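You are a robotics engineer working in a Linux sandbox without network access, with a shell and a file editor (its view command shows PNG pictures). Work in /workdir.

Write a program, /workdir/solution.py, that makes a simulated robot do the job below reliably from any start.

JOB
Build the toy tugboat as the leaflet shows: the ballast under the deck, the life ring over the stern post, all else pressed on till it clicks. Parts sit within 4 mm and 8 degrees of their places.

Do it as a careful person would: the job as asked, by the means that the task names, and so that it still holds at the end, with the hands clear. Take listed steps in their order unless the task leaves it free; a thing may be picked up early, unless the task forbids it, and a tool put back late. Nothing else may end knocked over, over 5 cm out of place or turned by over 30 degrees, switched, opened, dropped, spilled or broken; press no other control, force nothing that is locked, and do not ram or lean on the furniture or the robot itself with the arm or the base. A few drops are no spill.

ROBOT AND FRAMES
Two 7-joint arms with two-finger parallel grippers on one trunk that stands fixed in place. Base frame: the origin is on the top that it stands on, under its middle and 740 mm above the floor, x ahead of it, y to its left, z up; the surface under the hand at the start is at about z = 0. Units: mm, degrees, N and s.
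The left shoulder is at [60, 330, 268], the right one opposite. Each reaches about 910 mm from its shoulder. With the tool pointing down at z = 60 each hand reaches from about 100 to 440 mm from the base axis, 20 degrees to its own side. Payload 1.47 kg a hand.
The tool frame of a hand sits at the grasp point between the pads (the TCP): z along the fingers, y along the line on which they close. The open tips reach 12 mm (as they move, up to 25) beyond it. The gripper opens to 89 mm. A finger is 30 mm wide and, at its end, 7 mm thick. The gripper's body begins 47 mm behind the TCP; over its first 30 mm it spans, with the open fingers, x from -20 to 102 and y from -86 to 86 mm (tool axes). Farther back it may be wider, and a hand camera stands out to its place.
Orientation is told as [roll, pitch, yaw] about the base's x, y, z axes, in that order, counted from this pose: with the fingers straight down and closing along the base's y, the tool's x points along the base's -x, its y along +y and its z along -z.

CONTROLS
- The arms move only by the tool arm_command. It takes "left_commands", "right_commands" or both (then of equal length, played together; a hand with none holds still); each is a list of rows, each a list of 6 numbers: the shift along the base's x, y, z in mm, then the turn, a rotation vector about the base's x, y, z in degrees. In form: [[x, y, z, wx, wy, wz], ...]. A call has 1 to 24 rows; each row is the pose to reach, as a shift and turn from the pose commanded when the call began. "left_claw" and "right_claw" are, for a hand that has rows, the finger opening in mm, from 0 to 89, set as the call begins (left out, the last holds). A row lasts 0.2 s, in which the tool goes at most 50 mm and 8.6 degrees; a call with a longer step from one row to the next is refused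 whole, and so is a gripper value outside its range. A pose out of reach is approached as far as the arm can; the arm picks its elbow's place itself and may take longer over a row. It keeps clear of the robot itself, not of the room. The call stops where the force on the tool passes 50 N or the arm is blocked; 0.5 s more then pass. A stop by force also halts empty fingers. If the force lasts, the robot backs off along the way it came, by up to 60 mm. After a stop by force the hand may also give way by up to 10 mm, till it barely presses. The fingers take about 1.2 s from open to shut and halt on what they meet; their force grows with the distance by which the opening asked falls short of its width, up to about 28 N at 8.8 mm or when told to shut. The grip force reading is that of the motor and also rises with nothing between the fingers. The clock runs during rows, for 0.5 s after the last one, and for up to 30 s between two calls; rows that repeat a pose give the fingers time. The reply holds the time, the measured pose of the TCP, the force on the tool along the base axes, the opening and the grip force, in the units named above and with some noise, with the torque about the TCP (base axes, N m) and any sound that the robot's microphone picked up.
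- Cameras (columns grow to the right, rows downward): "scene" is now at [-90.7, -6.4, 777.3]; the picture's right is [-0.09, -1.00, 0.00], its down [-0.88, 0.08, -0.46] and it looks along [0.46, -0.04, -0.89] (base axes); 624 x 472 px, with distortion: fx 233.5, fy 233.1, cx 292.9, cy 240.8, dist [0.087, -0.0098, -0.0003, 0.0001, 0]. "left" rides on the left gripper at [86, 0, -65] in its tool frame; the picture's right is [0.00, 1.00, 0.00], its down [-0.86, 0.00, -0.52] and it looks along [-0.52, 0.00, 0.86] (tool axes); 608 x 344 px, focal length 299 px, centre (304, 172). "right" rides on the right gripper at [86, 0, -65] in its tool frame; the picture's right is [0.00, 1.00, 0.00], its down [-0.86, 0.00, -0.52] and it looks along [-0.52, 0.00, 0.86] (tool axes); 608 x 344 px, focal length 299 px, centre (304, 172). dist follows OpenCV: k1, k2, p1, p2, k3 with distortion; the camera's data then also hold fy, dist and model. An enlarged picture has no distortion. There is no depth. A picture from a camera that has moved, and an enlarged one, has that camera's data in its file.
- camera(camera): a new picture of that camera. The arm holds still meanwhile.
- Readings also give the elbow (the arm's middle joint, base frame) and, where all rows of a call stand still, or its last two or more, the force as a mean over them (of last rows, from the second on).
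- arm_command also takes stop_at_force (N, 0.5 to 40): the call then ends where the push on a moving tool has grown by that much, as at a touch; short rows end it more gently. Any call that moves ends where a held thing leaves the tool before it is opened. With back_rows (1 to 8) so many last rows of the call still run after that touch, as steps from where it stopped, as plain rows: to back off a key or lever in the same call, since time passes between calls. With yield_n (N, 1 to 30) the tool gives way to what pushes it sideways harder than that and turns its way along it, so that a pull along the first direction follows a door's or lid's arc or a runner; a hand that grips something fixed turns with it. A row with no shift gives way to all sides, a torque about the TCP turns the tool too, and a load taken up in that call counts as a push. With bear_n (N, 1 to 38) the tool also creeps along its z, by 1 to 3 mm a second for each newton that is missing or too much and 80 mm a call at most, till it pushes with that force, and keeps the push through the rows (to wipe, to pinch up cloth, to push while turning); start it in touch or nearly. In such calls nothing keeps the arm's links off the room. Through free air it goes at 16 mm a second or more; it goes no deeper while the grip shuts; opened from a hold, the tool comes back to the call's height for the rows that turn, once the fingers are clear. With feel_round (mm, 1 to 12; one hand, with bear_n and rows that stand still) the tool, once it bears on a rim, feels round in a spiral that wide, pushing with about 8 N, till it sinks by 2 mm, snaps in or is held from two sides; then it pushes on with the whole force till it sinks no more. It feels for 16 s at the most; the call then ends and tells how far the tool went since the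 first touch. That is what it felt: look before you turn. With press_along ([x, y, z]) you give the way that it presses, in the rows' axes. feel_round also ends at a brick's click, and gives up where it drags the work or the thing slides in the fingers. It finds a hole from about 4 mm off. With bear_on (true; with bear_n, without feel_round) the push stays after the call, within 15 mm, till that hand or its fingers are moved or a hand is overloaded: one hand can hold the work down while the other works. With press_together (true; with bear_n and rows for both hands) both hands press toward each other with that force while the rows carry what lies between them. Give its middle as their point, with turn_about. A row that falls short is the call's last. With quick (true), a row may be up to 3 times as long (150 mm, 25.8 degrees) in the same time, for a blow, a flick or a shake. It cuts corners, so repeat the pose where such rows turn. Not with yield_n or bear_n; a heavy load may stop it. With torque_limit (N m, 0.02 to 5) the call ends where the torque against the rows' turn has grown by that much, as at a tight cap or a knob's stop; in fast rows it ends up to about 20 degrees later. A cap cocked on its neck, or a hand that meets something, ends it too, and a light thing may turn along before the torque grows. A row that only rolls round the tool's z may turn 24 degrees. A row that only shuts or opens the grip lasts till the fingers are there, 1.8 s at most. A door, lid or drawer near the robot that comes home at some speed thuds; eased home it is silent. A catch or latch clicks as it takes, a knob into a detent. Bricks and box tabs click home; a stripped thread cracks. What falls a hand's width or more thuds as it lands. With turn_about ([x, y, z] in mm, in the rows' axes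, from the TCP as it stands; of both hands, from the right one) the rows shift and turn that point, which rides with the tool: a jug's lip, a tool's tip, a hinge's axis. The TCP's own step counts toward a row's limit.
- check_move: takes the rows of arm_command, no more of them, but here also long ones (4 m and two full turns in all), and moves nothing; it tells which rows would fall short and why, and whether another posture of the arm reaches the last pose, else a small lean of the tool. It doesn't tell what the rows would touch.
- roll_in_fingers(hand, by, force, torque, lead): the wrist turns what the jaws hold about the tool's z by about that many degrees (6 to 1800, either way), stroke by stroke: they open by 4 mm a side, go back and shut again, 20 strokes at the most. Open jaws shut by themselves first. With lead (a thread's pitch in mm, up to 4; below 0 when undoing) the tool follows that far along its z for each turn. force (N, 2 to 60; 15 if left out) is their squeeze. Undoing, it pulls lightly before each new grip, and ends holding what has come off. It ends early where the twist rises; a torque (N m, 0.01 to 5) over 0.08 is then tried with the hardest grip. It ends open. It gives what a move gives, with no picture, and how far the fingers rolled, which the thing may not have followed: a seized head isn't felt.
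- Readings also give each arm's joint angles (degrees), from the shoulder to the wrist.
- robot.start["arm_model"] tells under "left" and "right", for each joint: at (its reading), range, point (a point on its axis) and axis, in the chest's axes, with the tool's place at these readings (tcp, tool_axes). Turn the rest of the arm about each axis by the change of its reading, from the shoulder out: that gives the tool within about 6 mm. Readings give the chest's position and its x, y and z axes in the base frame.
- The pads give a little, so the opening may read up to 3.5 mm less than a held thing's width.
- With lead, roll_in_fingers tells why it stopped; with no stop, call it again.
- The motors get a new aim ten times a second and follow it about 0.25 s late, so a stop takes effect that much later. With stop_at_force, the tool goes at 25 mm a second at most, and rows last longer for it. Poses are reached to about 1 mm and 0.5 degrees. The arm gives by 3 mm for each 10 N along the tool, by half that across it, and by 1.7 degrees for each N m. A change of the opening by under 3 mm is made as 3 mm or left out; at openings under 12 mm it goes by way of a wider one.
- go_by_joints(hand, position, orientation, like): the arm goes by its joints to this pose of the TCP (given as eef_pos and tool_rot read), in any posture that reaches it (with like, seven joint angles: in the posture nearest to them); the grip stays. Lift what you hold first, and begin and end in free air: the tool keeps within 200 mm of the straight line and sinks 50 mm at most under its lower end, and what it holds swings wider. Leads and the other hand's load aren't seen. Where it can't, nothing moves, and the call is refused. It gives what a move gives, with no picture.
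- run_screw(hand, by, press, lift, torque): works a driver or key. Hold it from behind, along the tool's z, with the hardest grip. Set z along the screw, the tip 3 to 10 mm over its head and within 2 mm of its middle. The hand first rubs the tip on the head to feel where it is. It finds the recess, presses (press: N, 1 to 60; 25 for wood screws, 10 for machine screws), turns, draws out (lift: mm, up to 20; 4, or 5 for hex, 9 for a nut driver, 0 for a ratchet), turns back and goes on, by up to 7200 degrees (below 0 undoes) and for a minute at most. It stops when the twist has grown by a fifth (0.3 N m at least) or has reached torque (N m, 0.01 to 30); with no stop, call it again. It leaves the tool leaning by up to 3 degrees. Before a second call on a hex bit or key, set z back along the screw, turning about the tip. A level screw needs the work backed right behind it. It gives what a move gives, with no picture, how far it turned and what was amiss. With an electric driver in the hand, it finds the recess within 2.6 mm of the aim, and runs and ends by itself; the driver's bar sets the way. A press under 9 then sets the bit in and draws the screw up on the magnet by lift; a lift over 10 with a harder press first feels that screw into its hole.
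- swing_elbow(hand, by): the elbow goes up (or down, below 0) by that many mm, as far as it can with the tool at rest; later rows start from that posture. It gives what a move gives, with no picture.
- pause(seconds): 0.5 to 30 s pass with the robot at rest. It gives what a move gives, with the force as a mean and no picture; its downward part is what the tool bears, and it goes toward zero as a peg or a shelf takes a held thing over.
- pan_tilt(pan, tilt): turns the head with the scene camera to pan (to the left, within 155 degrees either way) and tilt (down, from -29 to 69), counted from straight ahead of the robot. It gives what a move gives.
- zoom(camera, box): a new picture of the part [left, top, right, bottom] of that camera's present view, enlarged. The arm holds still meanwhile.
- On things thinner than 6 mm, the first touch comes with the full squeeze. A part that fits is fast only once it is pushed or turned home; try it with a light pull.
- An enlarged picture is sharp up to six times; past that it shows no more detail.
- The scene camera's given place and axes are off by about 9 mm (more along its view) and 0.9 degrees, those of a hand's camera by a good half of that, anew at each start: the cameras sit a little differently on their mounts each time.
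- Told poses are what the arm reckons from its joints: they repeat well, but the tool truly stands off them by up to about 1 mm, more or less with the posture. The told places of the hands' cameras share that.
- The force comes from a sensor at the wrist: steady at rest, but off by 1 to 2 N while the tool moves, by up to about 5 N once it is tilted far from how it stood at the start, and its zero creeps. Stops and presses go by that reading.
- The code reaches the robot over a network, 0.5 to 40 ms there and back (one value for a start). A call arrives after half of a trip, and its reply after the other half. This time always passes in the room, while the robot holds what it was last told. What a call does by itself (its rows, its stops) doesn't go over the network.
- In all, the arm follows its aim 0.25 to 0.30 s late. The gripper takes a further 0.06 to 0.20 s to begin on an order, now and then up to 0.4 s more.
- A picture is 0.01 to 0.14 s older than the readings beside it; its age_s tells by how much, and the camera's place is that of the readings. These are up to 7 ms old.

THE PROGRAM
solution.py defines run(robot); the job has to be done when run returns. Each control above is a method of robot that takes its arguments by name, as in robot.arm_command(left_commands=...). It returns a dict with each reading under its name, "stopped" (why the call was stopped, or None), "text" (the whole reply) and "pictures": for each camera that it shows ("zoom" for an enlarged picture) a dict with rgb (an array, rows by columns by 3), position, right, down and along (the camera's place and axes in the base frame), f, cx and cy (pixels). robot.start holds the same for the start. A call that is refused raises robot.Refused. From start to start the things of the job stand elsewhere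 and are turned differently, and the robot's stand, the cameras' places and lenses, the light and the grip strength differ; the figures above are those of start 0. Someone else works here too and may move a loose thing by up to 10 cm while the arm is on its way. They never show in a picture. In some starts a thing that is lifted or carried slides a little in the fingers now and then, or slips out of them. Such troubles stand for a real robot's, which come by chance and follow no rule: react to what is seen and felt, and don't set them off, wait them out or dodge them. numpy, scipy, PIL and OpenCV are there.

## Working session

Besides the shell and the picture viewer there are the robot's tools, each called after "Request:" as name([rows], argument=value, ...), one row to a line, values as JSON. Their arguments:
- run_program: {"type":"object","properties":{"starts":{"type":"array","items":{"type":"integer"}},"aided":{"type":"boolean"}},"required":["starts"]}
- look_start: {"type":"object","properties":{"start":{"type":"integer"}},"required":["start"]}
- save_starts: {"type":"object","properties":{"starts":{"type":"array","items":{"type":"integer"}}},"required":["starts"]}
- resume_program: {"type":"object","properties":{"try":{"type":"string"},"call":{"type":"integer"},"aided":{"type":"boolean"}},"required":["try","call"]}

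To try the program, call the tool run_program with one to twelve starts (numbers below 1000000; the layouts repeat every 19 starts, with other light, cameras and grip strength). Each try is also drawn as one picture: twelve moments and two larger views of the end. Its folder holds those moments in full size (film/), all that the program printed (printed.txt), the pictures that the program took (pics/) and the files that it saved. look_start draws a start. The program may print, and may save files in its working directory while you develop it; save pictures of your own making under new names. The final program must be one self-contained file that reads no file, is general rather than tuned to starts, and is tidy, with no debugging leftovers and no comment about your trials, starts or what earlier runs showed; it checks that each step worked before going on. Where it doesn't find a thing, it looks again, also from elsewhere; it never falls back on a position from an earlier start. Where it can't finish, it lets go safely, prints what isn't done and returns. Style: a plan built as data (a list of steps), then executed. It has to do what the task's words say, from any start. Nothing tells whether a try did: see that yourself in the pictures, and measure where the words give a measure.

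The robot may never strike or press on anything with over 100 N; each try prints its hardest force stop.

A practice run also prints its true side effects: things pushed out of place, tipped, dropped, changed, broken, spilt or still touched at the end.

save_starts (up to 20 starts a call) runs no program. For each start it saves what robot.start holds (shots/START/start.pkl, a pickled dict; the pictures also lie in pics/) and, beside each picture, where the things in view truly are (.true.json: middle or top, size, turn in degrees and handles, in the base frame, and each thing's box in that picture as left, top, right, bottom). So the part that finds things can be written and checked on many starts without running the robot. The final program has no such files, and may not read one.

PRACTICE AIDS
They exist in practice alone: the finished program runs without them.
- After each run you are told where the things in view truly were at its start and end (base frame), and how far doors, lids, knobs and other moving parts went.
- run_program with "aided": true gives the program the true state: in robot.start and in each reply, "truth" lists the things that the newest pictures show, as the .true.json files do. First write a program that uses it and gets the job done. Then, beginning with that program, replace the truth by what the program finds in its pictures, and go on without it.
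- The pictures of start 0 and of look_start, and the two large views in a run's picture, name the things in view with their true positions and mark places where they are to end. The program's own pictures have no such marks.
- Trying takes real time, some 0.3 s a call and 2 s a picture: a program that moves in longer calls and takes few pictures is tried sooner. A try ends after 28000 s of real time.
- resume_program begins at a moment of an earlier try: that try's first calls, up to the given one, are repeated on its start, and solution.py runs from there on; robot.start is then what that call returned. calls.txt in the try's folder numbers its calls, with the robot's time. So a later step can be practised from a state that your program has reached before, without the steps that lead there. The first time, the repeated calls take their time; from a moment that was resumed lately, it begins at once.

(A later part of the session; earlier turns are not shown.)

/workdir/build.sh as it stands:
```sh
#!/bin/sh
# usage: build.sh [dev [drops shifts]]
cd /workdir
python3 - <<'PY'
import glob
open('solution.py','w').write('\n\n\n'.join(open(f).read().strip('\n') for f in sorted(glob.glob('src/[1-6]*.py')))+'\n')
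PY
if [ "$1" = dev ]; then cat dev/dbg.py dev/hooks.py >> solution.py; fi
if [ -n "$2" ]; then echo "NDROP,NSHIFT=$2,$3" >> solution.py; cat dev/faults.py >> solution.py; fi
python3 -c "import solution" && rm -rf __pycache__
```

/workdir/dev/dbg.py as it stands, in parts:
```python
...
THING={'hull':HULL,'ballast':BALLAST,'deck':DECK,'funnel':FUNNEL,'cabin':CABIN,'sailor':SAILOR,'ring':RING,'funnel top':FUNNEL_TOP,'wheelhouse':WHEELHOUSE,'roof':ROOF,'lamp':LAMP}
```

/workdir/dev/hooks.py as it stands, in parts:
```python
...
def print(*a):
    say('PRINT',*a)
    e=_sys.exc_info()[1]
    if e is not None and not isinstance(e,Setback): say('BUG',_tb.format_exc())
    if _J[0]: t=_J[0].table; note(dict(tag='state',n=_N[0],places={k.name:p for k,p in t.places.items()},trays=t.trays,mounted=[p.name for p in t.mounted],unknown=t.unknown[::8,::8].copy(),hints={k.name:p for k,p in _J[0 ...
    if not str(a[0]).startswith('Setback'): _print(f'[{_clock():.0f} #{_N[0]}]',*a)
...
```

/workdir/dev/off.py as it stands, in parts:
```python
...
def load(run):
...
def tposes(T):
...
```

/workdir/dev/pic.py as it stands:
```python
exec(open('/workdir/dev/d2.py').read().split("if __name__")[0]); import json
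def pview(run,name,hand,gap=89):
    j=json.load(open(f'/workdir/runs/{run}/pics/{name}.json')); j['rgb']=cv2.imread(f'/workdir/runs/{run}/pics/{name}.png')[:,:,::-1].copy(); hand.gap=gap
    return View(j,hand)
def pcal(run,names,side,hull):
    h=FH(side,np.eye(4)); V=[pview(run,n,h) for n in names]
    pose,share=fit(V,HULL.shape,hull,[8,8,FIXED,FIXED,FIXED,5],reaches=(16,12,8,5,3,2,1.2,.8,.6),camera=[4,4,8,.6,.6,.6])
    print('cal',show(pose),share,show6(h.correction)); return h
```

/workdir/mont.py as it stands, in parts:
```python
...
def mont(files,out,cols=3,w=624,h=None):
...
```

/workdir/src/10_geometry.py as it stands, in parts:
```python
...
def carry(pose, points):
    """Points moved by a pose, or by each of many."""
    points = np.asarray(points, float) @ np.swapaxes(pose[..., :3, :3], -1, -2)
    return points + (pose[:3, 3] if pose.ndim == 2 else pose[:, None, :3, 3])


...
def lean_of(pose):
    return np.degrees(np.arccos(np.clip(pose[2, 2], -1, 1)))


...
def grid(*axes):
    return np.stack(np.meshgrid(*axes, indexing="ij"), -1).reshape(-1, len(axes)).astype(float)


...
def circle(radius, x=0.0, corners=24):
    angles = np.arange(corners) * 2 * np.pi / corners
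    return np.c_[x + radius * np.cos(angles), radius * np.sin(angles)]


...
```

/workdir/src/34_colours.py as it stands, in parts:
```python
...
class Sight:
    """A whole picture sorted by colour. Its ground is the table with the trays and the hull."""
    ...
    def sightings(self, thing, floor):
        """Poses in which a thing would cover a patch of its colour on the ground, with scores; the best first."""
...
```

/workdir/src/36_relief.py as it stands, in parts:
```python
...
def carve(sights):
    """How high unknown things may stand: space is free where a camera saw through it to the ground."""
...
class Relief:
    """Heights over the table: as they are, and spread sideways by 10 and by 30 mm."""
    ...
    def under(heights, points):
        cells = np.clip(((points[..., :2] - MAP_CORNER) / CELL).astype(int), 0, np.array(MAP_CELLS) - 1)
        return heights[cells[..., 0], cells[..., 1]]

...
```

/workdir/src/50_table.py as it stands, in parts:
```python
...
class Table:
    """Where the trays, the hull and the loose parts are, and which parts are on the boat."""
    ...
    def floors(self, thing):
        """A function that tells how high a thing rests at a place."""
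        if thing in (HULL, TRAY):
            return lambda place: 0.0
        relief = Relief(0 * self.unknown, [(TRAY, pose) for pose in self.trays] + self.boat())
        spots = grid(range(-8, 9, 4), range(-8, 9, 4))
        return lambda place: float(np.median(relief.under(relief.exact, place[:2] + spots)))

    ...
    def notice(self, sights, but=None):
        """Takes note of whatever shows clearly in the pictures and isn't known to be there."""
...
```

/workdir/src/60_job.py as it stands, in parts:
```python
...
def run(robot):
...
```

View /tmp/m.png

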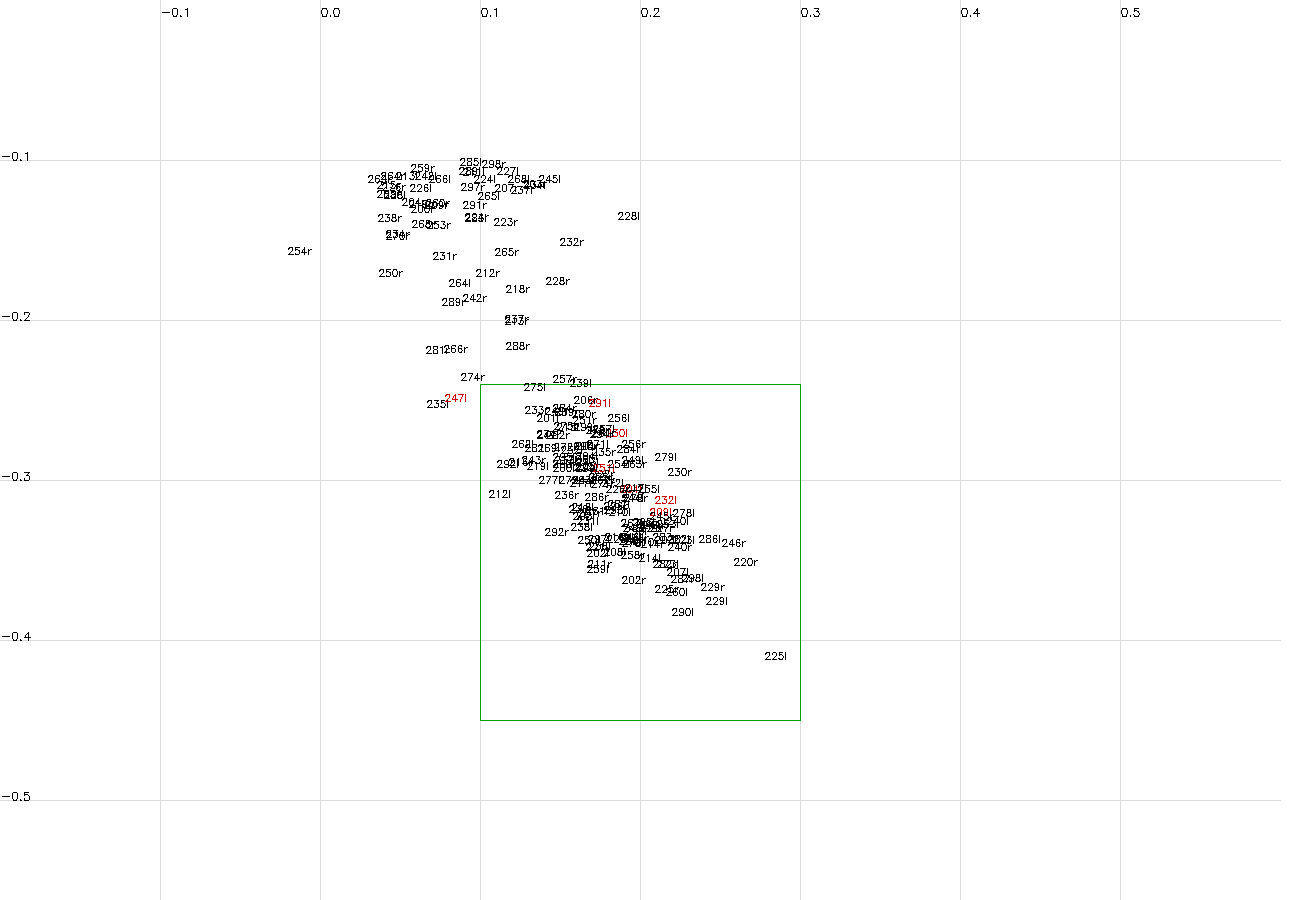

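View /tmp/n.png

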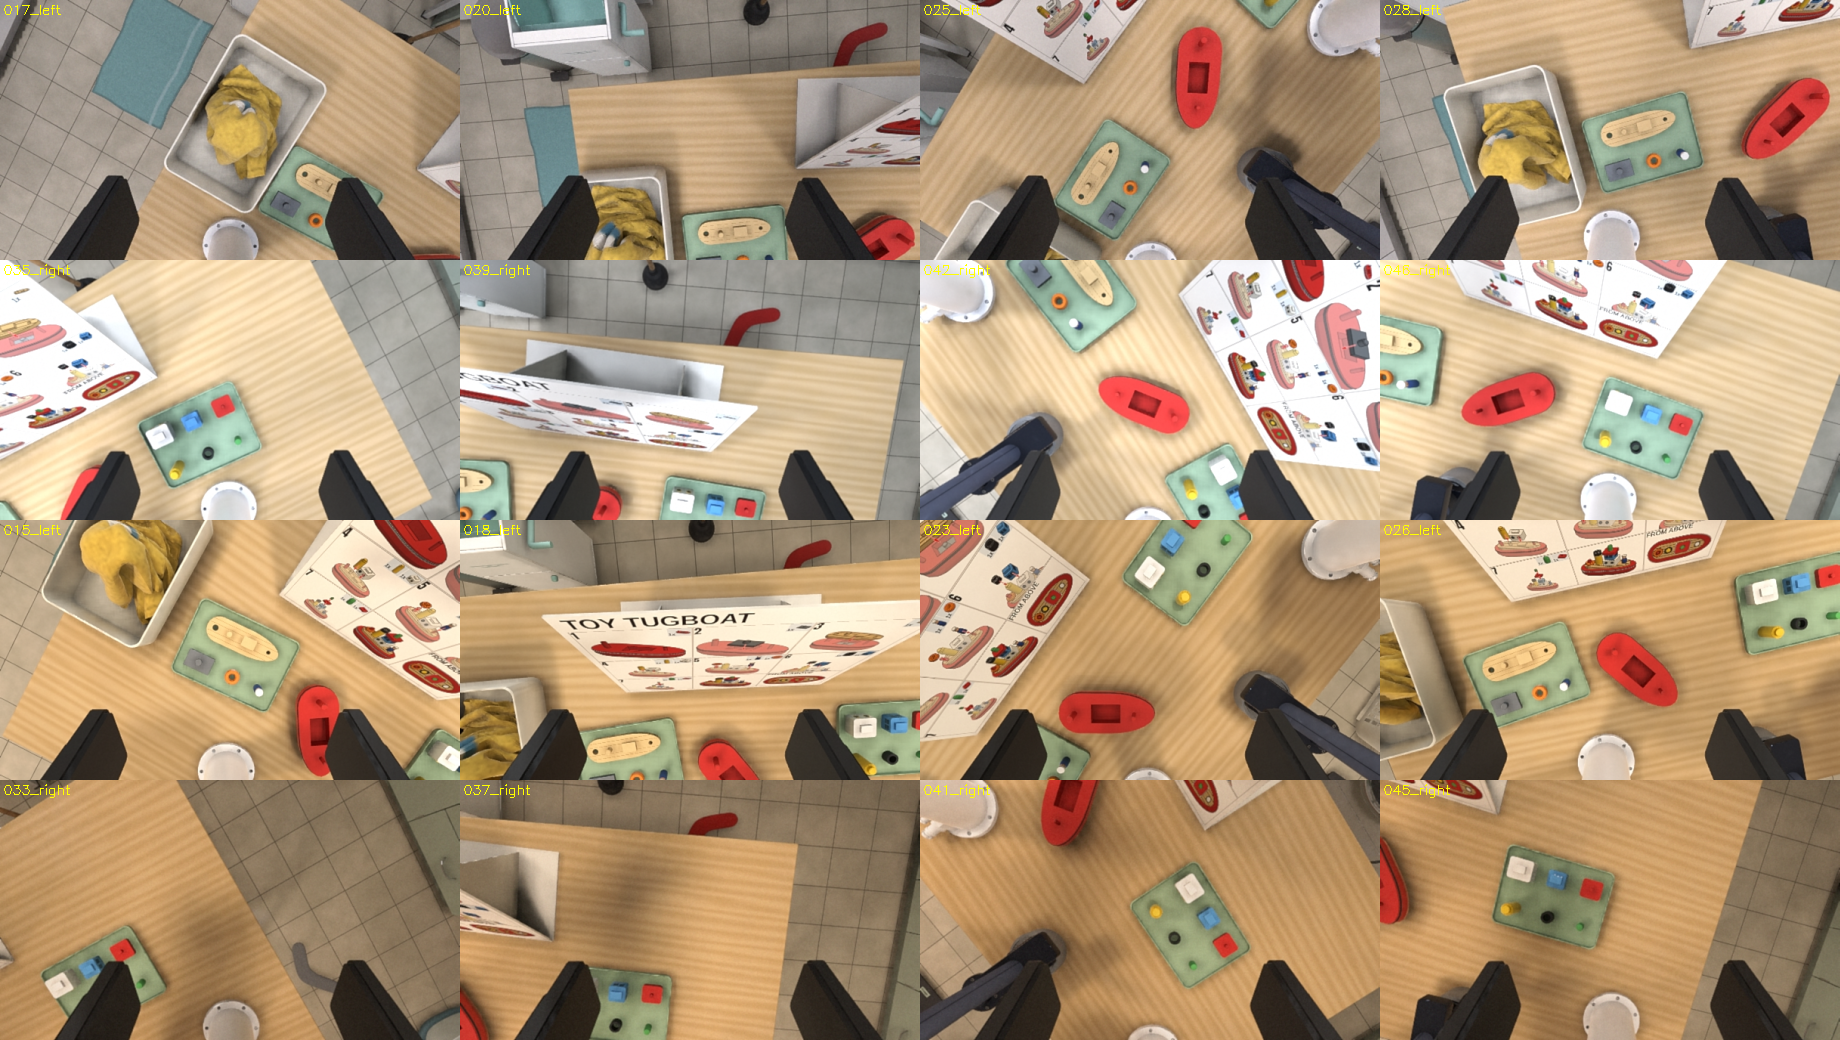

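```bash
cd /workdir && cp solution.py old/final_candidate_2.py && ./build.sh dev && echo "PLAN=PLAN[:3]" >> solution.py && cat dev/off.py
```

```text
import pickle,time,glob,sys
exec(''.join(open(f).read() for f in sorted(glob.glob('/workdir/src/[1-6]*.py'))))
exec(open('/workdir/dev/dbg.py').read())
class FH:
    def __init__(s,side,mount,gap=89): s.side,s.correction,s.gap=side,mount,gap; s.mount=CAMERA_MOUNT
    def reading(s,n): return np.zeros(3)
def mkview(e,hand=None):
    h=hand or FH(e['side'],e['mount'].copy()); h.gap=e['gap']; T=e['told']
    return View(dict(rgb=e['rgb'],f=e['f'],cx=e['centre'][0]+.5,cy=e['centre'][1]+.5,right=T[:3,0],down=T[:3,1],along=T[:3,2],position=T[:3,3]),h)
def load(run):
    L=[]; f=open(f'/workdir/runs/{run}/log.pkl','rb')
    while True:
        try: x=pickle.load(f)
        except EOFError: break
        L+=x if isinstance(x,list) else [x]
    for e in L:
        if 'rgb' in e and e['rgb'].ndim<3: e['rgb']=cv2.imdecode(e['rgb'],1)
    return L
def tposes(T):
    P={}
    for n,m in NAMES.items():
        if m in T:
            t=T[m]; P[n]=level(*t['centre'][:2],0 if n=='hull' else 4.3,t['yaw'])
            if n=='hull': P[n]=P[n]@frame((-2,0,0))
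            if n=='deck': P[n]=P[n]@frame((1,0,0))
    return P
```

Request:
run_program(starts=[254,228,235,281,247,252,203,233,225,255,219,269], aided=true)

```text
start 254: the program ran to its end; ended at 51 s after 37 calls; force stops 0; side effects: none; picture: runs/033_start254/film.png
truly, at the start (base frame, mm): tugboat hull middle [267.0, -94.0, 33.0], turned -173.0 degrees; ballast block middle [259.0, 285.0, 13.0], turned -98.0 degrees; life ring middle [249.0, 209.0, 9.0], turned -98.0 degrees; tugboat deck middle [330.0, 210.0, 15.0], turned -98.0 degrees; tugboat cabin middle [331.0, -268.0, 20.0], turned -89.0 degrees; wheelhouse middle [332.0, -342.0, 19.0], turned -89.0 degrees; wheelhouse roof middle [333.0, -414.0, 13.0], turned -89.0 degrees; roof lamp middle [251.0, -412.0, 15.0], turned -89.0 degrees; tugboat funnel middle [249.0, -268.0, 29.0], turned -89.0 degrees; funnel top middle [250.0, -340.0, 11.0], turned -89.0 degrees; toy sailor middle [240.0, 149.0, 22.0], turned -98.0 degrees; tugboat leaflet middle [532.0, -163.0, 133.0], turned -90.0 degrees; deck tray middle [292.0, 215.0, 6.0], turned -98.0 degrees
truly, at the end (base frame, mm): tugboat hull middle [267.0, -94.0, 33.0], turned -173.0 degrees; ballast block middle [259.0, 285.0, 13.0], turned -98.0 degrees; life ring middle [249.0, 209.0, 9.0], turned -98.0 degrees; tugboat deck middle [330.0, 210.0, 15.0], turned -98.0 degrees; tugboat cabin middle [331.0, -268.0, 20.0], turned -89.0 degrees; wheelhouse middle [332.0, -342.0, 19.0], turned -89.0 degrees; wheelhouse roof middle [333.0, -414.0, 13.0], turned -89.0 degrees; roof lamp middle [251.0, -412.0, 15.0], turned -89.0 degrees; tugboat funnel middle [249.0, -268.0, 29.0], turned -89.0 degrees; funnel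 top middle [250.0, -340.0, 11.0], turned -89.0 degrees; toy sailor middle [240.0, 149.0, 22.0], turned -98.0 degrees; tugboat leaflet middle [532.0, -163.0, 133.0], turned -90.0 degrees; cabin tray middle [292.0, -340.0, 6.0], turned -89.0 degrees; yellow t-shirt middle [359.0, 499.0, 42.0], its own corners (two of the hem, then the upper outer ends) [[359.0, 573.0, 5.0], [373.0, 500.0, 5.0], [266.0, 446.0, 5.0], [444.0, 549.0, 5.0]], the middle of its top edge [350.0, 420.0, 11.0], 19% lying open; small washing basket middle [360.0, 500.0, 43.0], turned 180.0 degrees
[51 #37] The tugboat is built.

start 228: the program ran to its end; ended at 49 s after 38 calls; force stops 0; side effects: none; picture: runs/033_start228/film.png
truly, at the start (base frame, mm): tugboat hull middle [209.0, -58.0, 33.0], turned -85.0 degrees; ballast block middle [194.0, 264.0, 13.0], turned -83.0 degrees; life ring middle [203.0, 188.0, 9.0], turned -83.0 degrees; tugboat deck middle [281.0, 210.0, 15.0], turned -83.0 degrees; tugboat cabin middle [281.0, -298.0, 20.0], turned -92.0 degrees; wheelhouse middle [278.0, -372.0, 19.0], turned -92.0 degrees; wheelhouse roof middle [275.0, -444.0, 13.0], turned -92.0 degrees; roof lamp middle [194.0, -439.0, 15.0], turned -92.0 degrees; tugboat funnel middle [199.0, -295.0, 29.0], turned -92.0 degrees; funnel top middle [196.0, -367.0, 11.0], turned -92.0 degrees; toy sailor middle [211.0, 128.0, 22.0], turned -83.0 degrees; tugboat leaflet middle [482.0, -40.0, 133.0], turned -98.0 degrees; deck tray middle [244.0, 205.0, 6.0], turned -83.0 degrees; cabin tray middle [238.0, -369.0, 6.0], turned -92.0 degrees
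truly, at the end (base frame, mm): tugboat hull middle [209.0, -58.0, 33.0], turned -85.0 degrees; ballast block middle [194.0, 264.0, 13.0], turned -83.0 degrees; life ring middle [203.0, 188.0, 9.0], turned -83.0 degrees; tugboat deck middle [281.0, 210.0, 15.0], turned -83.0 degrees; tugboat cabin middle [281.0, -298.0, 20.0], turned -92.0 degrees; wheelhouse middle [278.0, -372.0, 19.0], turned -92.0 degrees; wheelhouse roof middle [275.0, -444.0, 13.0], turned -92.0 degrees; roof lamp middle [194.0, -439.0, 15.0], turned -92.0 degrees; tugboat funnel middle [199.0, -295.0, 29.0], turned -92.0 degrees; funnel top middle [196.0, -367.0, 11.0], turned -92.0 degrees; toy sailor middle [211.0, 128.0, 22.0], turned -83.0 degrees; cabin tray middle [238.0, -369.0, 6.0], turned -92.0 degrees; tugboat leaflet middle [482.0, -40.0, 133.0], turned -98.0 degrees; yellow t-shirt middle [309.0, 449.0, 42.0], its own corners (two of the hem, then the upper outer ends) [[309.0, 523.0, 5.0], [323.0, 450.0, 5.0], [216.0, 396.0, 5.0], [394.0, 499.0, 5.0]], the middle of its top edge [300.0, 370.0, 11.0], 19% lying open
[49 #38] The tugboat is built.

start 235: the program ran to its end; ended at 57 s after 40 calls; force stops 0; side effects: none; picture: runs/033_start235/film.png
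truly, at the start (base frame, mm): tugboat hull middle [267.0, -94.0, 33.0], turned -173.0 degrees; ballast block middle [259.0, 285.0, 13.0], turned -98.0 degrees; life ring middle [249.0, 209.0, 9.0], turned -98.0 degrees; tugboat deck middle [330.0, 210.0, 15.0], turned -98.0 degrees; tugboat cabin middle [331.0, -268.0, 20.0], turned -89.0 degrees; wheelhouse middle [332.0, -342.0, 19.0], turned -89.0 degrees; wheelhouse roof middle [333.0, -414.0, 13.0], turned -89.0 degrees; roof lamp middle [251.0, -412.0, 15.0], turned -89.0 degrees; tugboat funnel middle [249.0, -268.0, 29.0], turned -89.0 degrees; funnel top middle [250.0, -340.0, 11.0], turned -89.0 degrees; toy sailor middle [240.0, 149.0, 22.0], turned -98.0 degrees; tugboat leaflet middle [532.0, -163.0, 133.0], turned -90.0 degrees; cabin tray middle [292.0, -340.0, 6.0], turned -89.0 degrees; deck tray middle [292.0, 215.0, 6.0], turned -98.0 degrees
truly, at the end (base frame, mm): tugboat hull middle [267.0, -94.0, 33.0], turned -173.0 degrees; ballast block middle [259.0, 285.0, 13.0], turned -98.0 degrees; life ring middle [249.0, 209.0, 9.0], turned -98.0 degrees; tugboat deck middle [330.0, 210.0, 15.0], turned -98.0 degrees; tugboat cabin middle [331.0, -268.0, 20.0], turned -89.0 degrees; wheelhouse middle [332.0, -342.0, 19.0], turned -89.0 degrees; wheelhouse roof middle [333.0, -414.0, 13.0], turned -89.0 degrees; roof lamp middle [251.0, -412.0, 15.0], turned -89.0 degrees; tugboat funnel middle [249.0, -268.0, 29.0], turned -89.0 degrees; funnel top middle [250.0, -340.0, 11.0], turned -89.0 degrees; toy sailor middle [240.0, 149.0, 22.0], turned -98.0 degrees; tugboat leaflet middle [532.0, -163.0, 133.0], turned -90.0 degrees; cabin tray middle [292.0, -340.0, 6.0], turned -89.0 degrees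; yellow t-shirt middle [359.0, 499.0, 42.0], its own corners (two of the hem, then the upper outer ends) [[359.0, 573.0, 5.0], [373.0, 500.0, 5.0], [266.0, 446.0, 5.0], [444.0, 549.0, 5.0]], the middle of its top edge [350.0, 420.0, 11.0], 19% lying open; small washing basket middle [360.0, 500.0, 43.0], turned 180.0 degrees
[57 #40] The tugboat is built.

start 281: the program ran to its end; ended at 51 s after 38 calls; force stops 0; side effects: none; picture: runs/033_start281/film.png
truly, at the start (base frame, mm): tugboat hull middle [245.0, 212.0, 33.0], turned -145.0 degrees; ballast block middle [245.0, 502.0, 13.0], turned -85.0 degrees; life ring middle [251.0, 426.0, 9.0], turned -85.0 degrees; tugboat deck middle [330.0, 445.0, 15.0], turned -85.0 degrees; tugboat cabin middle [335.0, -70.0, 20.0], turned -92.0 degrees; wheelhouse middle [333.0, -144.0, 19.0], turned -92.0 degrees; wheelhouse roof middle [331.0, -216.0, 13.0], turned -92.0 degrees; roof lamp middle [249.0, -212.0, 15.0], turned -92.0 degrees; tugboat funnel middle [253.0, -68.0, 29.0], turned -92.0 degrees; funnel top middle [251.0, -140.0, 11.0], turned -92.0 degrees; toy sailor middle [256.0, 366.0, 22.0], turned -85.0 degrees; tugboat leaflet middle [536.0, 214.0, 133.0], turned -93.0 degrees; cabin tray middle [293.0, -141.0, 6.0], turned -92.0 degrees; yellow t-shirt middle [359.0, 699.0, 42.0], its own corners (two of the hem, then the upper outer ends) [[359.0, 773.0, 5.0], [373.0, 700.0, 5.0], [266.0, 646.0, 5.0], [444.0, 749.0, 5.0]], the middle of its top edge [350.0, 620.0, 11.0], 19% lying open; small washing basket middle [360.0, 700.0, 43.0], turned 180.0 degrees; deck tray middle [292.0, 441.0, 6.0], turned -85.0 degrees
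truly, at the end (base frame, mm): tugboat hull middle [245.0, 212.0, 33.0], turned -145.0 degrees; ballast block middle [245.0, 502.0, 13.0], turned -85.0 degrees; life ring middle [251.0, 426.0, 9.0], turned -85.0 degrees; tugboat deck middle [330.0, 445.0, 15.0], turned -85.0 degrees; tugboat cabin middle [335.0, -70.0, 20.0], turned -92.0 degrees; wheelhouse middle [333.0, -144.0, 19.0], turned -92.0 degrees; wheelhouse roof middle [331.0, -216.0, 13.0], turned -92.0 degrees; roof lamp middle [249.0, -212.0, 15.0], turned -92.0 degrees; tugboat funnel middle [253.0, -68.0, 29.0], turned -92.0 degrees; funnel top middle [251.0, -140.0, 11.0], turned -92.0 degrees; toy sailor middle [256.0, 366.0, 22.0], turned -85.0 degrees; yellow t-shirt middle [359.0, 699.0, 42.0], its own corners (two of the hem, then the upper outer ends) [[359.0, 773.0, 5.0], [373.0, 700.0, 5.0], [266.0, 646.0, 5.0], [444.0, 749.0, 5.0]], the middle of its top edge [350.0, 620.0, 11.0], 19% lying open; small washing basket middle [360.0, 700.0, 43.0], turned 180.0 degrees; cabin tray middle [293.0, -141.0, 6.0], turned -92.0 degrees
[51 #38] The tugboat is built.

start 247: the program ran to its end; ended at 50 s after 38 calls; force stops 0; side effects: none; picture: runs/033_start247/film.png
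truly, at the start (base frame, mm): tugboat hull middle [209.0, -58.0, 33.0], turned -85.0 degrees; ballast block middle [194.0, 264.0, 13.0], turned -83.0 degrees; life ring middle [203.0, 188.0, 9.0], turned -83.0 degrees; tugboat deck middle [281.0, 210.0, 15.0], turned -83.0 degrees; tugboat cabin middle [281.0, -298.0, 20.0], turned -92.0 degrees; wheelhouse middle [278.0, -372.0, 19.0], turned -92.0 degrees; wheelhouse roof middle [275.0, -444.0, 13.0], turned -92.0 degrees; roof lamp middle [194.0, -439.0, 15.0], turned -92.0 degrees; tugboat funnel middle [199.0, -295.0, 29.0], turned -92.0 degrees; funnel top middle [196.0, -367.0, 11.0], turned -92.0 degrees; toy sailor middle [211.0, 128.0, 22.0], turned -83.0 degrees; tugboat leaflet middle [482.0, -40.0, 133.0], turned -98.0 degrees; deck tray middle [244.0, 205.0, 6.0], turned -83.0 degrees
truly, at the end (base frame, mm): tugboat hull middle [209.0, -58.0, 33.0], turned -85.0 degrees; ballast block middle [194.0, 264.0, 13.0], turned -83.0 degrees; life ring middle [203.0, 188.0, 9.0], turned -83.0 degrees; tugboat deck middle [281.0, 210.0, 15.0], turned -83.0 degrees; tugboat cabin middle [281.0, -298.0, 20.0], turned -92.0 degrees; wheelhouse middle [278.0, -372.0, 19.0], turned -92.0 degrees; wheelhouse roof middle [275.0, -444.0, 13.0], turned -92.0 degrees; roof lamp middle [194.0, -439.0, 15.0], turned -92.0 degrees; tugboat funnel middle [199.0, -295.0, 29.0], turned -92.0 degrees; funnel top middle [196.0, -367.0, 11.0], turned -92.0 degrees; toy sailor middle [211.0, 128.0, 22.0], turned -83.0 degrees; cabin tray middle [238.0, -369.0, 6.0], turned -92.0 degrees; tugboat leaflet middle [482.0, -40.0, 133.0], turned -98.0 degrees; yellow t-shirt middle [309.0, 449.0, 42.0], its own corners (two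 of the hem, then the upper outer ends) [[309.0, 523.0, 5.0], [323.0, 450.0, 5.0], [216.0, 396.0, 5.0], [394.0, 499.0, 5.0]], the middle of its top edge [300.0, 370.0, 11.0], 19% lying open
[50 #38] The tugboat is built.

start 252: the program ran to its end; ended at 54 s after 40 calls; force stops 0; side effects: none; picture: runs/033_start252/film.png
truly, at the start (base frame, mm): tugboat hull middle [305.0, 139.0, 33.0], turned 116.0 degrees; ballast block middle [601.0, 454.0, 13.0], turned -131.0 degrees; life ring middle [551.0, 396.0, 9.0], turned -131.0 degrees; tugboat deck middle [619.0, 353.0, 15.0], turned -131.0 degrees; tugboat cabin middle [263.0, -6.0, 20.0], turned -135.0 degrees; wheelhouse middle [211.0, -58.0, 19.0], turned -135.0 degrees; wheelhouse roof middle [160.0, -109.0, 13.0], turned -135.0 degrees; roof lamp middle [103.0, -49.0, 15.0], turned -135.0 degrees; tugboat funnel middle [205.0, 52.0, 29.0], turned -135.0 degrees; funnel top middle [154.0, 1.0, 11.0], turned -135.0 degrees; toy sailor middle [511.0, 351.0, 22.0], turned -131.0 degrees; tugboat leaflet middle [608.0, 79.0, 133.0], turned -131.0 degrees; deck tray middle [590.0, 377.0, 6.0], turned -131.0 degrees; cabin tray middle [184.0, -28.0, 6.0], turned -135.0 degrees
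truly, at the end (base frame, mm): tugboat hull middle [305.0, 139.0, 33.0], turned 116.0 degrees; ballast block middle [601.0, 454.0, 13.0], turned -131.0 degrees; life ring middle [551.0, 396.0, 9.0], turned -131.0 degrees; tugboat deck middle [619.0, 353.0, 15.0], turned -131.0 degrees; tugboat cabin middle [263.0, -6.0, 20.0], turned -135.0 degrees; wheelhouse middle [211.0, -58.0, 19.0], turned -135.0 degrees; wheelhouse roof middle [160.0, -109.0, 13.0], turned -135.0 degrees; roof lamp middle [103.0, -49.0, 15.0], turned -135.0 degrees; tugboat funnel middle [205.0, 52.0, 29.0], turned -135.0 degrees; funnel top middle [154.0, 1.0, 11.0], turned -135.0 degrees; toy sailor middle [511.0, 351.0, 22.0], turned -131.0 degrees
[54 #40] The tugboat is built.

start 203: the program ran to its end; ended at 49 s after 36 calls; force stops 0; side effects: none; picture: runs/033_start203/film.png
truly, at the start (base frame, mm): tugboat hull middle [349.0, 188.0, 33.0], turned -173.0 degrees; ballast block middle [578.0, 421.0, 13.0], turned -137.0 degrees; life ring middle [523.0, 368.0, 9.0], turned -137.0 degrees; tugboat deck middle [587.0, 319.0, 15.0], turned -137.0 degrees; tugboat cabin middle [267.0, 4.0, 20.0], turned -132.0 degrees; wheelhouse middle [218.0, -51.0, 19.0], turned -132.0 degrees; wheelhouse roof middle [170.0, -105.0, 13.0], turned -132.0 degrees; roof lamp middle [110.0, -49.0, 15.0], turned -132.0 degrees; tugboat funnel middle [206.0, 58.0, 29.0], turned -132.0 degrees; funnel top middle [158.0, 5.0, 11.0], turned -132.0 degrees; toy sailor middle [479.0, 326.0, 22.0], turned -137.0 degrees; tugboat leaflet middle [554.0, 8.0, 133.0], turned -143.0 degrees; deck tray middle [560.0, 345.0, 6.0], turned -137.0 degrees; cabin tray middle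 [189.0, -23.0, 6.0], turned -132.0 degrees
truly, at the end (base frame, mm): tugboat hull middle [349.0, 188.0, 33.0], turned -173.0 degrees; ballast block middle [578.0, 421.0, 13.0], turned -137.0 degrees; life ring middle [523.0, 368.0, 9.0], turned -137.0 degrees; tugboat deck middle [587.0, 319.0, 15.0], turned -137.0 degrees; tugboat cabin middle [267.0, 4.0, 20.0], turned -132.0 degrees; wheelhouse middle [218.0, -51.0, 19.0], turned -132.0 degrees; wheelhouse roof middle [170.0, -105.0, 13.0], turned -132.0 degrees; roof lamp middle [110.0, -49.0, 15.0], turned -132.0 degrees; tugboat funnel middle [206.0, 58.0, 29.0], turned -132.0 degrees; funnel top middle [158.0, 5.0, 11.0], turned -132.0 degrees; toy sailor middle [479.0, 326.0, 22.0], turned -137.0 degrees
[49 #36] The tugboat is built.

start 233: the program ran to its end; ended at 54 s after 38 calls; force stops 0; side effects: none; picture: runs/033_start233/film.png
truly, at the start (base frame, mm): tugboat hull middle [305.0, 139.0, 33.0], turned 116.0 degrees; ballast block middle [601.0, 454.0, 13.0], turned -131.0 degrees; life ring middle [551.0, 396.0, 9.0], turned -131.0 degrees; tugboat deck middle [620.0, 353.0, 15.0], turned -131.0 degrees; tugboat cabin middle [263.0, -6.0, 20.0], turned -135.0 degrees; wheelhouse middle [211.0, -58.0, 19.0], turned -135.0 degrees; wheelhouse roof middle [160.0, -109.0, 13.0], turned -135.0 degrees; roof lamp middle [103.0, -50.0, 15.0], turned -135.0 degrees; tugboat funnel middle [205.0, 52.0, 29.0], turned -135.0 degrees; funnel top middle [154.0, 1.0, 11.0], turned -135.0 degrees; toy sailor middle [511.0, 351.0, 22.0], turned -131.0 degrees; tugboat leaflet middle [608.0, 79.0, 133.0], turned -131.0 degrees; deck tray middle [590.0, 377.0, 6.0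], turned -131.0 degrees
truly, at the end (base frame, mm): tugboat hull middle [305.0, 139.0, 33.0], turned 116.0 degrees; ballast block middle [601.0, 454.0, 13.0], turned -131.0 degrees; life ring middle [551.0, 396.0, 9.0], turned -131.0 degrees; tugboat deck middle [620.0, 353.0, 15.0], turned -131.0 degrees; tugboat cabin middle [263.0, -6.0, 20.0], turned -135.0 degrees; wheelhouse middle [211.0, -58.0, 19.0], turned -135.0 degrees; wheelhouse roof middle [160.0, -109.0, 13.0], turned -135.0 degrees; roof lamp middle [103.0, -50.0, 15.0], turned -135.0 degrees; tugboat funnel middle [205.0, 52.0, 29.0], turned -135.0 degrees; funnel top middle [154.0, 1.0, 11.0], turned -135.0 degrees; toy sailor middle [511.0, 351.0, 22.0], turned -131.0 degrees
[54 #38] The tugboat is built.

start 225: the program ran to its end; ended at 57 s after 40 calls; force stops 0; side effects: none; picture: runs/033_start225/film.png
truly, at the start (base frame, mm): tugboat hull middle [192.0, 73.0, 33.0], turned -108.0 degrees; ballast block middle [214.0, 417.0, 13.0], turned -100.0 degrees; life ring middle [200.0, 342.0, 9.0], turned -100.0 degrees; tugboat deck middle [281.0, 340.0, 15.0], turned -100.0 degrees; tugboat cabin middle [293.0, -109.0, 20.0], turned -93.0 degrees; wheelhouse middle [289.0, -183.0, 19.0], turned -93.0 degrees; wheelhouse roof middle [286.0, -255.0, 13.0], turned -93.0 degrees; roof lamp middle [204.0, -249.0, 15.0], turned -93.0 degrees; tugboat funnel middle [211.0, -105.0, 29.0], turned -93.0 degrees; funnel top middle [207.0, -177.0, 11.0], turned -93.0 degrees; toy sailor middle [190.0, 283.0, 22.0], turned -100.0 degrees; tugboat leaflet middle [505.0, 90.0, 133.0], turned -90.0 degrees; deck tray middle [244.0, 346.0, 6.0], turned -100.0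 degrees; cabin tray middle [249.0, -179.0, 6.0], turned -93.0 degrees
truly, at the end (base frame, mm): tugboat hull middle [192.0, 73.0, 33.0], turned -108.0 degrees; ballast block middle [214.0, 417.0, 13.0], turned -100.0 degrees; life ring middle [200.0, 342.0, 9.0], turned -100.0 degrees; tugboat deck middle [281.0, 340.0, 15.0], turned -100.0 degrees; tugboat cabin middle [293.0, -109.0, 20.0], turned -93.0 degrees; wheelhouse middle [289.0, -183.0, 19.0], turned -93.0 degrees; wheelhouse roof middle [286.0, -255.0, 13.0], turned -93.0 degrees; roof lamp middle [204.0, -249.0, 15.0], turned -93.0 degrees; tugboat funnel middle [211.0, -105.0, 29.0], turned -93.0 degrees; funnel top middle [207.0, -177.0, 11.0], turned -93.0 degrees; toy sailor middle [190.0, 283.0, 22.0], turned -100.0 degrees; yellow t-shirt middle [309.0, 650.0, 42.0], its own corners (two of the hem, then the upper outer ends) [[308.0, 723.0, 5.0], [323.0, 650.0, 5.0], [215.0, 596.0, 5.0], [394.0, 699.0, 5.0]], the middle of its top edge [300.0, 570.0, 11.0], 19% lying open; small washing basket middle [310.0, 650.0, 43.0], turned -180.0 degrees; cabin tray middle [249.0, -179.0, 6.0], turned -93.0 degrees
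[56 #40] The tugboat is built.

start 255: the program ran to its end; ended at 53 s after 40 calls; force stops 0; side effects: none; picture: runs/033_start255/film.png
truly, at the start (base frame, mm): tugboat hull middle [258.0, -112.0, 33.0], turned 1.0 degrees; ballast block middle [258.0, 285.0, 13.0], turned -87.0 degrees; life ring middle [262.0, 208.0, 9.0], turned -87.0 degrees; tugboat deck middle [341.0, 225.0, 15.0], turned -87.0 degrees; tugboat cabin middle [340.0, -269.0, 20.0], turned -89.0 degrees; wheelhouse middle [341.0, -343.0, 19.0], turned -89.0 degrees; wheelhouse roof middle [342.0, -415.0, 13.0], turned -89.0 degrees; roof lamp middle [260.0, -415.0, 15.0], turned -89.0 degrees; tugboat funnel middle [258.0, -271.0, 29.0], turned -89.0 degrees; funnel top middle [259.0, -343.0, 11.0], turned -89.0 degrees; toy sailor middle [265.0, 148.0, 22.0], turned -87.0 degrees; tugboat leaflet middle [509.0, -152.0, 133.0], turned -91.0 degrees; cabin tray middle [301.0, -342.0, 6.0], turned -89.0 degrees; deck tray middle [304.0, 222.0, 6.0], turned -87.0 degrees
truly, at the end (base frame, mm): tugboat hull middle [258.0, -112.0, 33.0], turned 1.0 degrees; ballast block middle [258.0, 285.0, 13.0], turned -87.0 degrees; life ring middle [262.0, 208.0, 9.0], turned -87.0 degrees; tugboat deck middle [341.0, 225.0, 15.0], turned -87.0 degrees; tugboat cabin middle [340.0, -269.0, 20.0], turned -89.0 degrees; wheelhouse middle [341.0, -343.0, 19.0], turned -89.0 degrees; wheelhouse roof middle [342.0, -415.0, 13.0], turned -89.0 degrees; roof lamp middle [260.0, -415.0, 15.0], turned -89.0 degrees; tugboat funnel middle [258.0, -271.0, 29.0], turned -89.0 degrees; funnel top middle [259.0, -343.0, 11.0], turned -89.0 degrees; toy sailor middle [265.0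, 148.0, 22.0], turned -87.0 degrees; tugboat leaflet middle [509.0, -152.0, 133.0], turned -91.0 degrees; cabin tray middle [301.0, -342.0, 6.0], turned -89.0 degrees; yellow t-shirt middle [359.0, 500.0, 42.0], its own corners (two of the hem, then the upper outer ends) [[359.0, 573.0, 5.0], [373.0, 500.0, 5.0], [265.0, 446.0, 5.0], [444.0, 549.0, 5.0]], the middle of its top edge [350.0, 420.0, 11.0], 19% lying open; small washing basket middle [360.0, 500.0, 43.0], turned -180.0 degrees
[53 #40] The tugboat is built.

start 219: the program ran to its end; ended at 48 s after 39 calls; force stops 0; side effects: none; picture: runs/033_start219/film.png
truly, at the start (base frame, mm): tugboat hull middle [203.0, -94.0, 33.0], turned -118.0 degrees; life ring middle [207.0, 155.0, 9.0], turned -91.0 degrees; tugboat deck middle [287.0, 167.0, 15.0], turned -91.0 degrees; tugboat cabin middle [255.0, -275.0, 20.0], turned -80.0 degrees; wheelhouse middle [268.0, -348.0, 19.0], turned -80.0 degrees; wheelhouse roof middle [281.0, -419.0, 13.0], turned -80.0 degrees; roof lamp middle [200.0, -431.0, 15.0], turned -80.0 degrees; tugboat funnel middle [175.0, -289.0, 29.0], turned -80.0 degrees; funnel top middle [187.0, -360.0, 11.0], turned -80.0 degrees; toy sailor middle [206.0, 95.0, 22.0], turned -91.0 degrees; tugboat leaflet middle [474.0, -239.0, 133.0], turned -89.0 degrees; deck tray middle [249.0, 167.0, 6.0], turned -91.0 degrees
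truly, at the end (base frame, mm): tugboat hull middle [203.0, -94.0, 33.0], turned -118.0 degrees; ballast block middle [208.0, 232.0, 13.0], turned -91.0 degrees; life ring middle [207.0, 155.0, 9.0], turned -91.0 degrees; tugboat deck middle [287.0, 167.0, 15.0], turned -91.0 degrees; tugboat cabin middle [255.0, -275.0, 20.0], turned -80.0 degrees; wheelhouse middle [268.0, -348.0, 19.0], turned -80.0 degrees; wheelhouse roof middle [281.0, -419.0, 13.0], turned -80.0 degrees; roof lamp middle [200.0, -431.0, 15.0], turned -80.0 degrees; tugboat funnel middle [175.0, -289.0, 29.0], turned -80.0 degrees; funnel top middle [187.0, -360.0, 11.0], turned -80.0 degrees; toy sailor middle [206.0, 95.0, 22.0], turned -91.0 degrees; tugboat leaflet middle [474.0, -239.0, 133.0], turned -89.0 degrees; cabin tray middle [228.0, -353.0, 6.0], turned -80.0 degrees; yellow t-shirt middle [309.0, 449.0, 42.0], its own corners (two of the hem, then the upper outer ends) [[309.0, 523.0, 5.0], [323.0, 450.0, 5.0], [216.0, 396.0, 5.0], [394.0, 499.0, 5.0]], the middle of its top edge [300.0, 370.0, 11.0], 19% lying open; small washing basket middle [310.0, 450.0, 43.0], turned 180.0 degrees
[48 #39] The tugboat is built.

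start 269: the program ran to its end; ended at 47 s after 38 calls; force stops 0; side effects: none; picture: runs/033_start269/film.png
truly, at the start (base frame, mm): tugboat hull middle [229.0, -81.0, 33.0], turned 96.0 degrees; ballast block middle [211.0, 270.0, 13.0], turned -91.0 degrees; life ring middle [209.0, 193.0, 9.0], turned -91.0 degrees; tugboat deck middle [289.0, 204.0, 15.0], turned -91.0 degrees; tugboat cabin middle [294.0, -306.0, 20.0], turned -93.0 degrees; wheelhouse middle [289.0, -380.0, 19.0], turned -93.0 degrees; wheelhouse roof middle [285.0, -452.0, 13.0], turned -93.0 degrees; roof lamp middle [203.0, -445.0, 15.0], turned -93.0 degrees; tugboat funnel middle [212.0, -301.0, 29.0], turned -93.0 degrees; funnel top middle [207.0, -373.0, 11.0], turned -93.0 degrees; toy sailor middle [208.0, 133.0, 22.0], turned -91.0 degrees; tugboat leaflet middle [494.0, -56.0, 133.0], turned -90.0 degrees
truly, at the end (base frame, mm): tugboat hull middle [229.0, -81.0, 33.0], turned 96.0 degrees; ballast block middle [211.0, 270.0, 13.0], turned -91.0 degrees; life ring middle [209.0, 193.0, 9.0], turned -91.0 degrees; tugboat deck middle [289.0, 204.0, 15.0], turned -91.0 degrees; tugboat cabin middle [294.0, -306.0, 20.0], turned -93.0 degrees; wheelhouse middle [289.0, -380.0, 19.0], turned -93.0 degrees; wheelhouse roof middle [285.0, -452.0, 13.0], turned -93.0 degrees; roof lamp middle [203.0, -445.0, 15.0], turned -93.0 degrees; tugboat funnel middle [212.0, -301.0, 29.0], turned -93.0 degrees; funnel top middle [207.0, -373.0, 11.0], turned -93.0 degrees; toy sailor middle [208.0, 133.0, 22.0], turned -91.0 degrees; cabin tray middle [249.0, -375.0, 6.0], turned -93.0 degrees; tugboat leaflet middle [494.0, -56.0, 133.0], turned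 -90.0 degrees; yellow t-shirt middle [309.0, 449.0, 42.0], its own corners (two of the hem, then the upper outer ends) [[309.0, 523.0, 5.0], [323.0, 450.0, 5.0], [216.0, 396.0, 5.0], [394.0, 499.0, 5.0]], the middle of its top edge [300.0, 370.0, 11.0], 19% lying open
[47 #38] The tugboat is built.
```

```bash
cd /workdir && ./build.sh && cat > dev/sv.py <<'E'
exec(open('/workdir/dev/pic.py').read()); import os
from multiprocessing import Pool
def truth(s):
    T={}
    for f in glob.glob(f'/workdir/shots/{s if os.path.isdir(f"/workdir/shots/{s}") else s%19}/pics/*.true.json'):
        T.update({t['name']:t for t in json.load(open(f))['things']})
    return tposes(T)
def views(run):
    fs=sorted(f for f in glob.glob(f'/workdir/runs/{run}/pics/*.png') if f.endswith(('left.png','right.png')) and '/000_' not in f)[:8]
    H={s:FH(s,np.eye(4)) for s in('left','right')}; V=[]
    for f in fs:
        n=os.path.basename(f)[:-4]; V.append(pview(run,n,H[n.split('_')[1]]))
    if 'wood_tone' in globals():
        for h in H.values(): h.wood=wood_tone([v for v in V if v.hand is h])
    return V
PAL={'wood':(150,190,220),'mint':(170,220,170),'pale':(220,200,255),'red':(0,0,220),'orange':(0,140,255),'yellow':(0,230,230),'green':(0,160,0),'blue':(255,130,0),'navy':(130,0,0),'white':(255,255,255),'grey':(130,130,130),'black':(0,0,0)}
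def paint(s):
    im=np.zeros((*s.ground.shape,3),np.uint8)
    for k,m in s.masks.items(): im[m]=PAL[k]
    return im
def one(run):
    s=int(run.split('start')[1]); V=views(run); S=[Sight(v) for v in V]; t=Table(); t.unknown=carve(S); t.notice(S); P=truth(s); out=[]
    for n,p in P.items():
        th=THING[n]
        if th not in t.places: out.append(f'{n}:MISSING')
        else:
            d=np.linalg.norm((carry(t.places[th],th.middle)-carry(p,th.middle))[:2])
            if d>14 or lean_of(t.places[th])>1: out.append(f'{n}:{d:.0f}/{lean_of(t.places[th]):.0f}')
    cnt=[sum(any(sc>.8 and np.linalg.norm(carry(p,THING[n].middle)[:2]-P[n][:2,3])<25 for sc,p in x.sightings(THING[n],t.floors(THING[n]))) for x in S) for n in P]
    r=Relief(t.unknown,[]); blocked=[n for n,p in P.items() if r.under(r.spread,p[:3,3]+np.c_[circle(30),np.zeros(len(circle(30)))]).max()>25]
    free=(r.under(r.exact,grid(range(100,450,10),range(-400,400,10)))==0).mean()
    w=[np.round(getattr(v.hand,'wood',0),2) for v in V[::4]]
    return f'{run:15s} trays {len(t.trays)} free {free:.2f} seen {cnt} {sum(cnt)} {out} blocked {blocked} {w[0]} {w[1]}'
if __name__=='__main__':
    runs=[os.path.basename(d) for a in sys.argv[1:] for d in sorted(glob.glob(f'/workdir/runs/{a}_start*'))]
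    with Pool(4) as p: print('\n'.join(p.map(one,runs)))
E
nproc; time python3 dev/sv.py 033 027
```

```text
2
033_start203    trays 2 free 0.93 seen [3, 4, 1, 4, 4, 4, 3, 4, 4, 4, 3] 38 [] blocked [] 0 0
033_start219    trays 2 free 0.85 seen [4, 5, 4, 3, 4, 4, 3, 3, 2, 2] 34 [] blocked [] 0 0
033_start225    trays 2 free 0.99 seen [4, 1, 3, 4, 3, 3, 3, 4, 5, 4, 4] 38 [] blocked [] 0 0
033_start228    trays 3 free 0.98 seen [4, 2, 3, 3, 2, 3, 4, 3, 3, 3, 2] 32 [] blocked [] 0 0
033_start233    trays 2 free 0.97 seen [4, 2, 1, 4, 4, 4, 4, 4, 4, 4, 3] 38 ['hull:16/0', 'funnel:18/0', 'funnel top:16/0', 'roof:17/0'] blocked [] 0 0
033_start235    trays 2 free 0.98 seen [5, 4, 4, 4, 3, 6, 6, 4, 3, 3, 4] 46 [] blocked [] 0 0
033_start247    trays 2 free 0.86 seen [4, 4, 3, 3, 3, 4, 5, 3, 3, 3, 2] 37 [] blocked [] 0 0
033_start252    trays 2 free 0.97 seen [4, 2, 1, 4, 4, 3, 1, 4, 4, 3, 3] 33 [] blocked [] 0 0
033_start254    trays 1 free 0.94 seen [2, 4, 4, 2, 3, 3, 3, 3, 1, 3, 3] 31 [] blocked [] 0 0
033_start255    trays 2 free 0.96 seen [4, 4, 4, 4, 3, 5, 6, 4, 3, 3, 3] 43 [] blocked [] 0 0
033_start269    trays 2 free 0.89 seen [4, 3, 3, 3, 3, 4, 4, 2, 3, 3, 2] 34 ['funnel:18/0', 'cabin:19/0', 'funnel top:15/0', 'wheelhouse:20/0', 'roof:21/0', 'lamp:14/0'] blocked [] 0 0
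033_start281    trays 2 free 0.99 seen [2, 2, 3, 4, 4, 4, 3, 6, 7, 4, 5] 44 [] blocked [] 0 0
027_start1900   trays 2 free 0.88 seen [4, 4, 3, 3, 2, 4, 5, 3, 3, 3, 2] 36 [] blocked [] 0 0
027_start1901   trays 2 free 0.96 seen [4, 1, 1, 5, 4, 4, 4, 4, 4, 4, 4] 39 [] blocked [] 0 0
027_start1902   trays 2 free 0.93 seen [4, 3, 3, 4, 4, 4, 4, 4, 4, 3, 3] 40 [] blocked [] 0 0
027_start1903   trays 2 free 0.88 seen [4, 3, 3, 3, 3, 3, 5, 3, 3, 3, 2] 35 [] blocked [] 0 0
027_start1904   trays 2 free 0.91 seen [4, 3, 4, 3, 4, 4, 3, 3, 3, 2] 33 [] blocked [] 0 0
027_start1906   trays 2 free 0.90 seen [4, 4, 3, 3, 3, 4, 4, 3, 3, 3, 2] 36 [] blocked [] 0 0
027_start1908   trays 2 free 0.96 seen [4, 4, 4, 4, 3, 5, 6, 4, 3, 3] 40 ['sailor:15/0'] blocked [] 0 0
027_start1910   trays 2 free 0.86 seen [3, 4, 4, 3, 3, 5, 3, 4, 3, 2] 34 [] blocked [] 0 0
027_start1912   trays 2 free 0.97 seen [4, 2, 1, 4, 4, 4, 4, 4, 4, 4, 4] 39 ['roof:14/0'] blocked [] 0 0
real	3m40.382s
user	6m58.577s
sys	0m5.209s
```

```bash
cd /workdir && cat > /tmp/c.py <<'E'
exec(open('/workdir/dev/sv.py').read().split("if __name__")[0])
ims=[]
for run,idx in eval(sys.argv[1]):
    V=views(run)
    for i in idx: s=Sight(V[i]); ims+=[V[i].rgb[:,:,::-1].copy(),paint(s)]
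mont(ims,'/tmp/m.png',4,480)
E
python3 /tmp/c.py "[('033_start254',(3,7)),('033_start228',(0,3,5,7)),('033_start252',(0,3,4,7)),('033_start219',(3,7))]"
```

```text
(no output)
```

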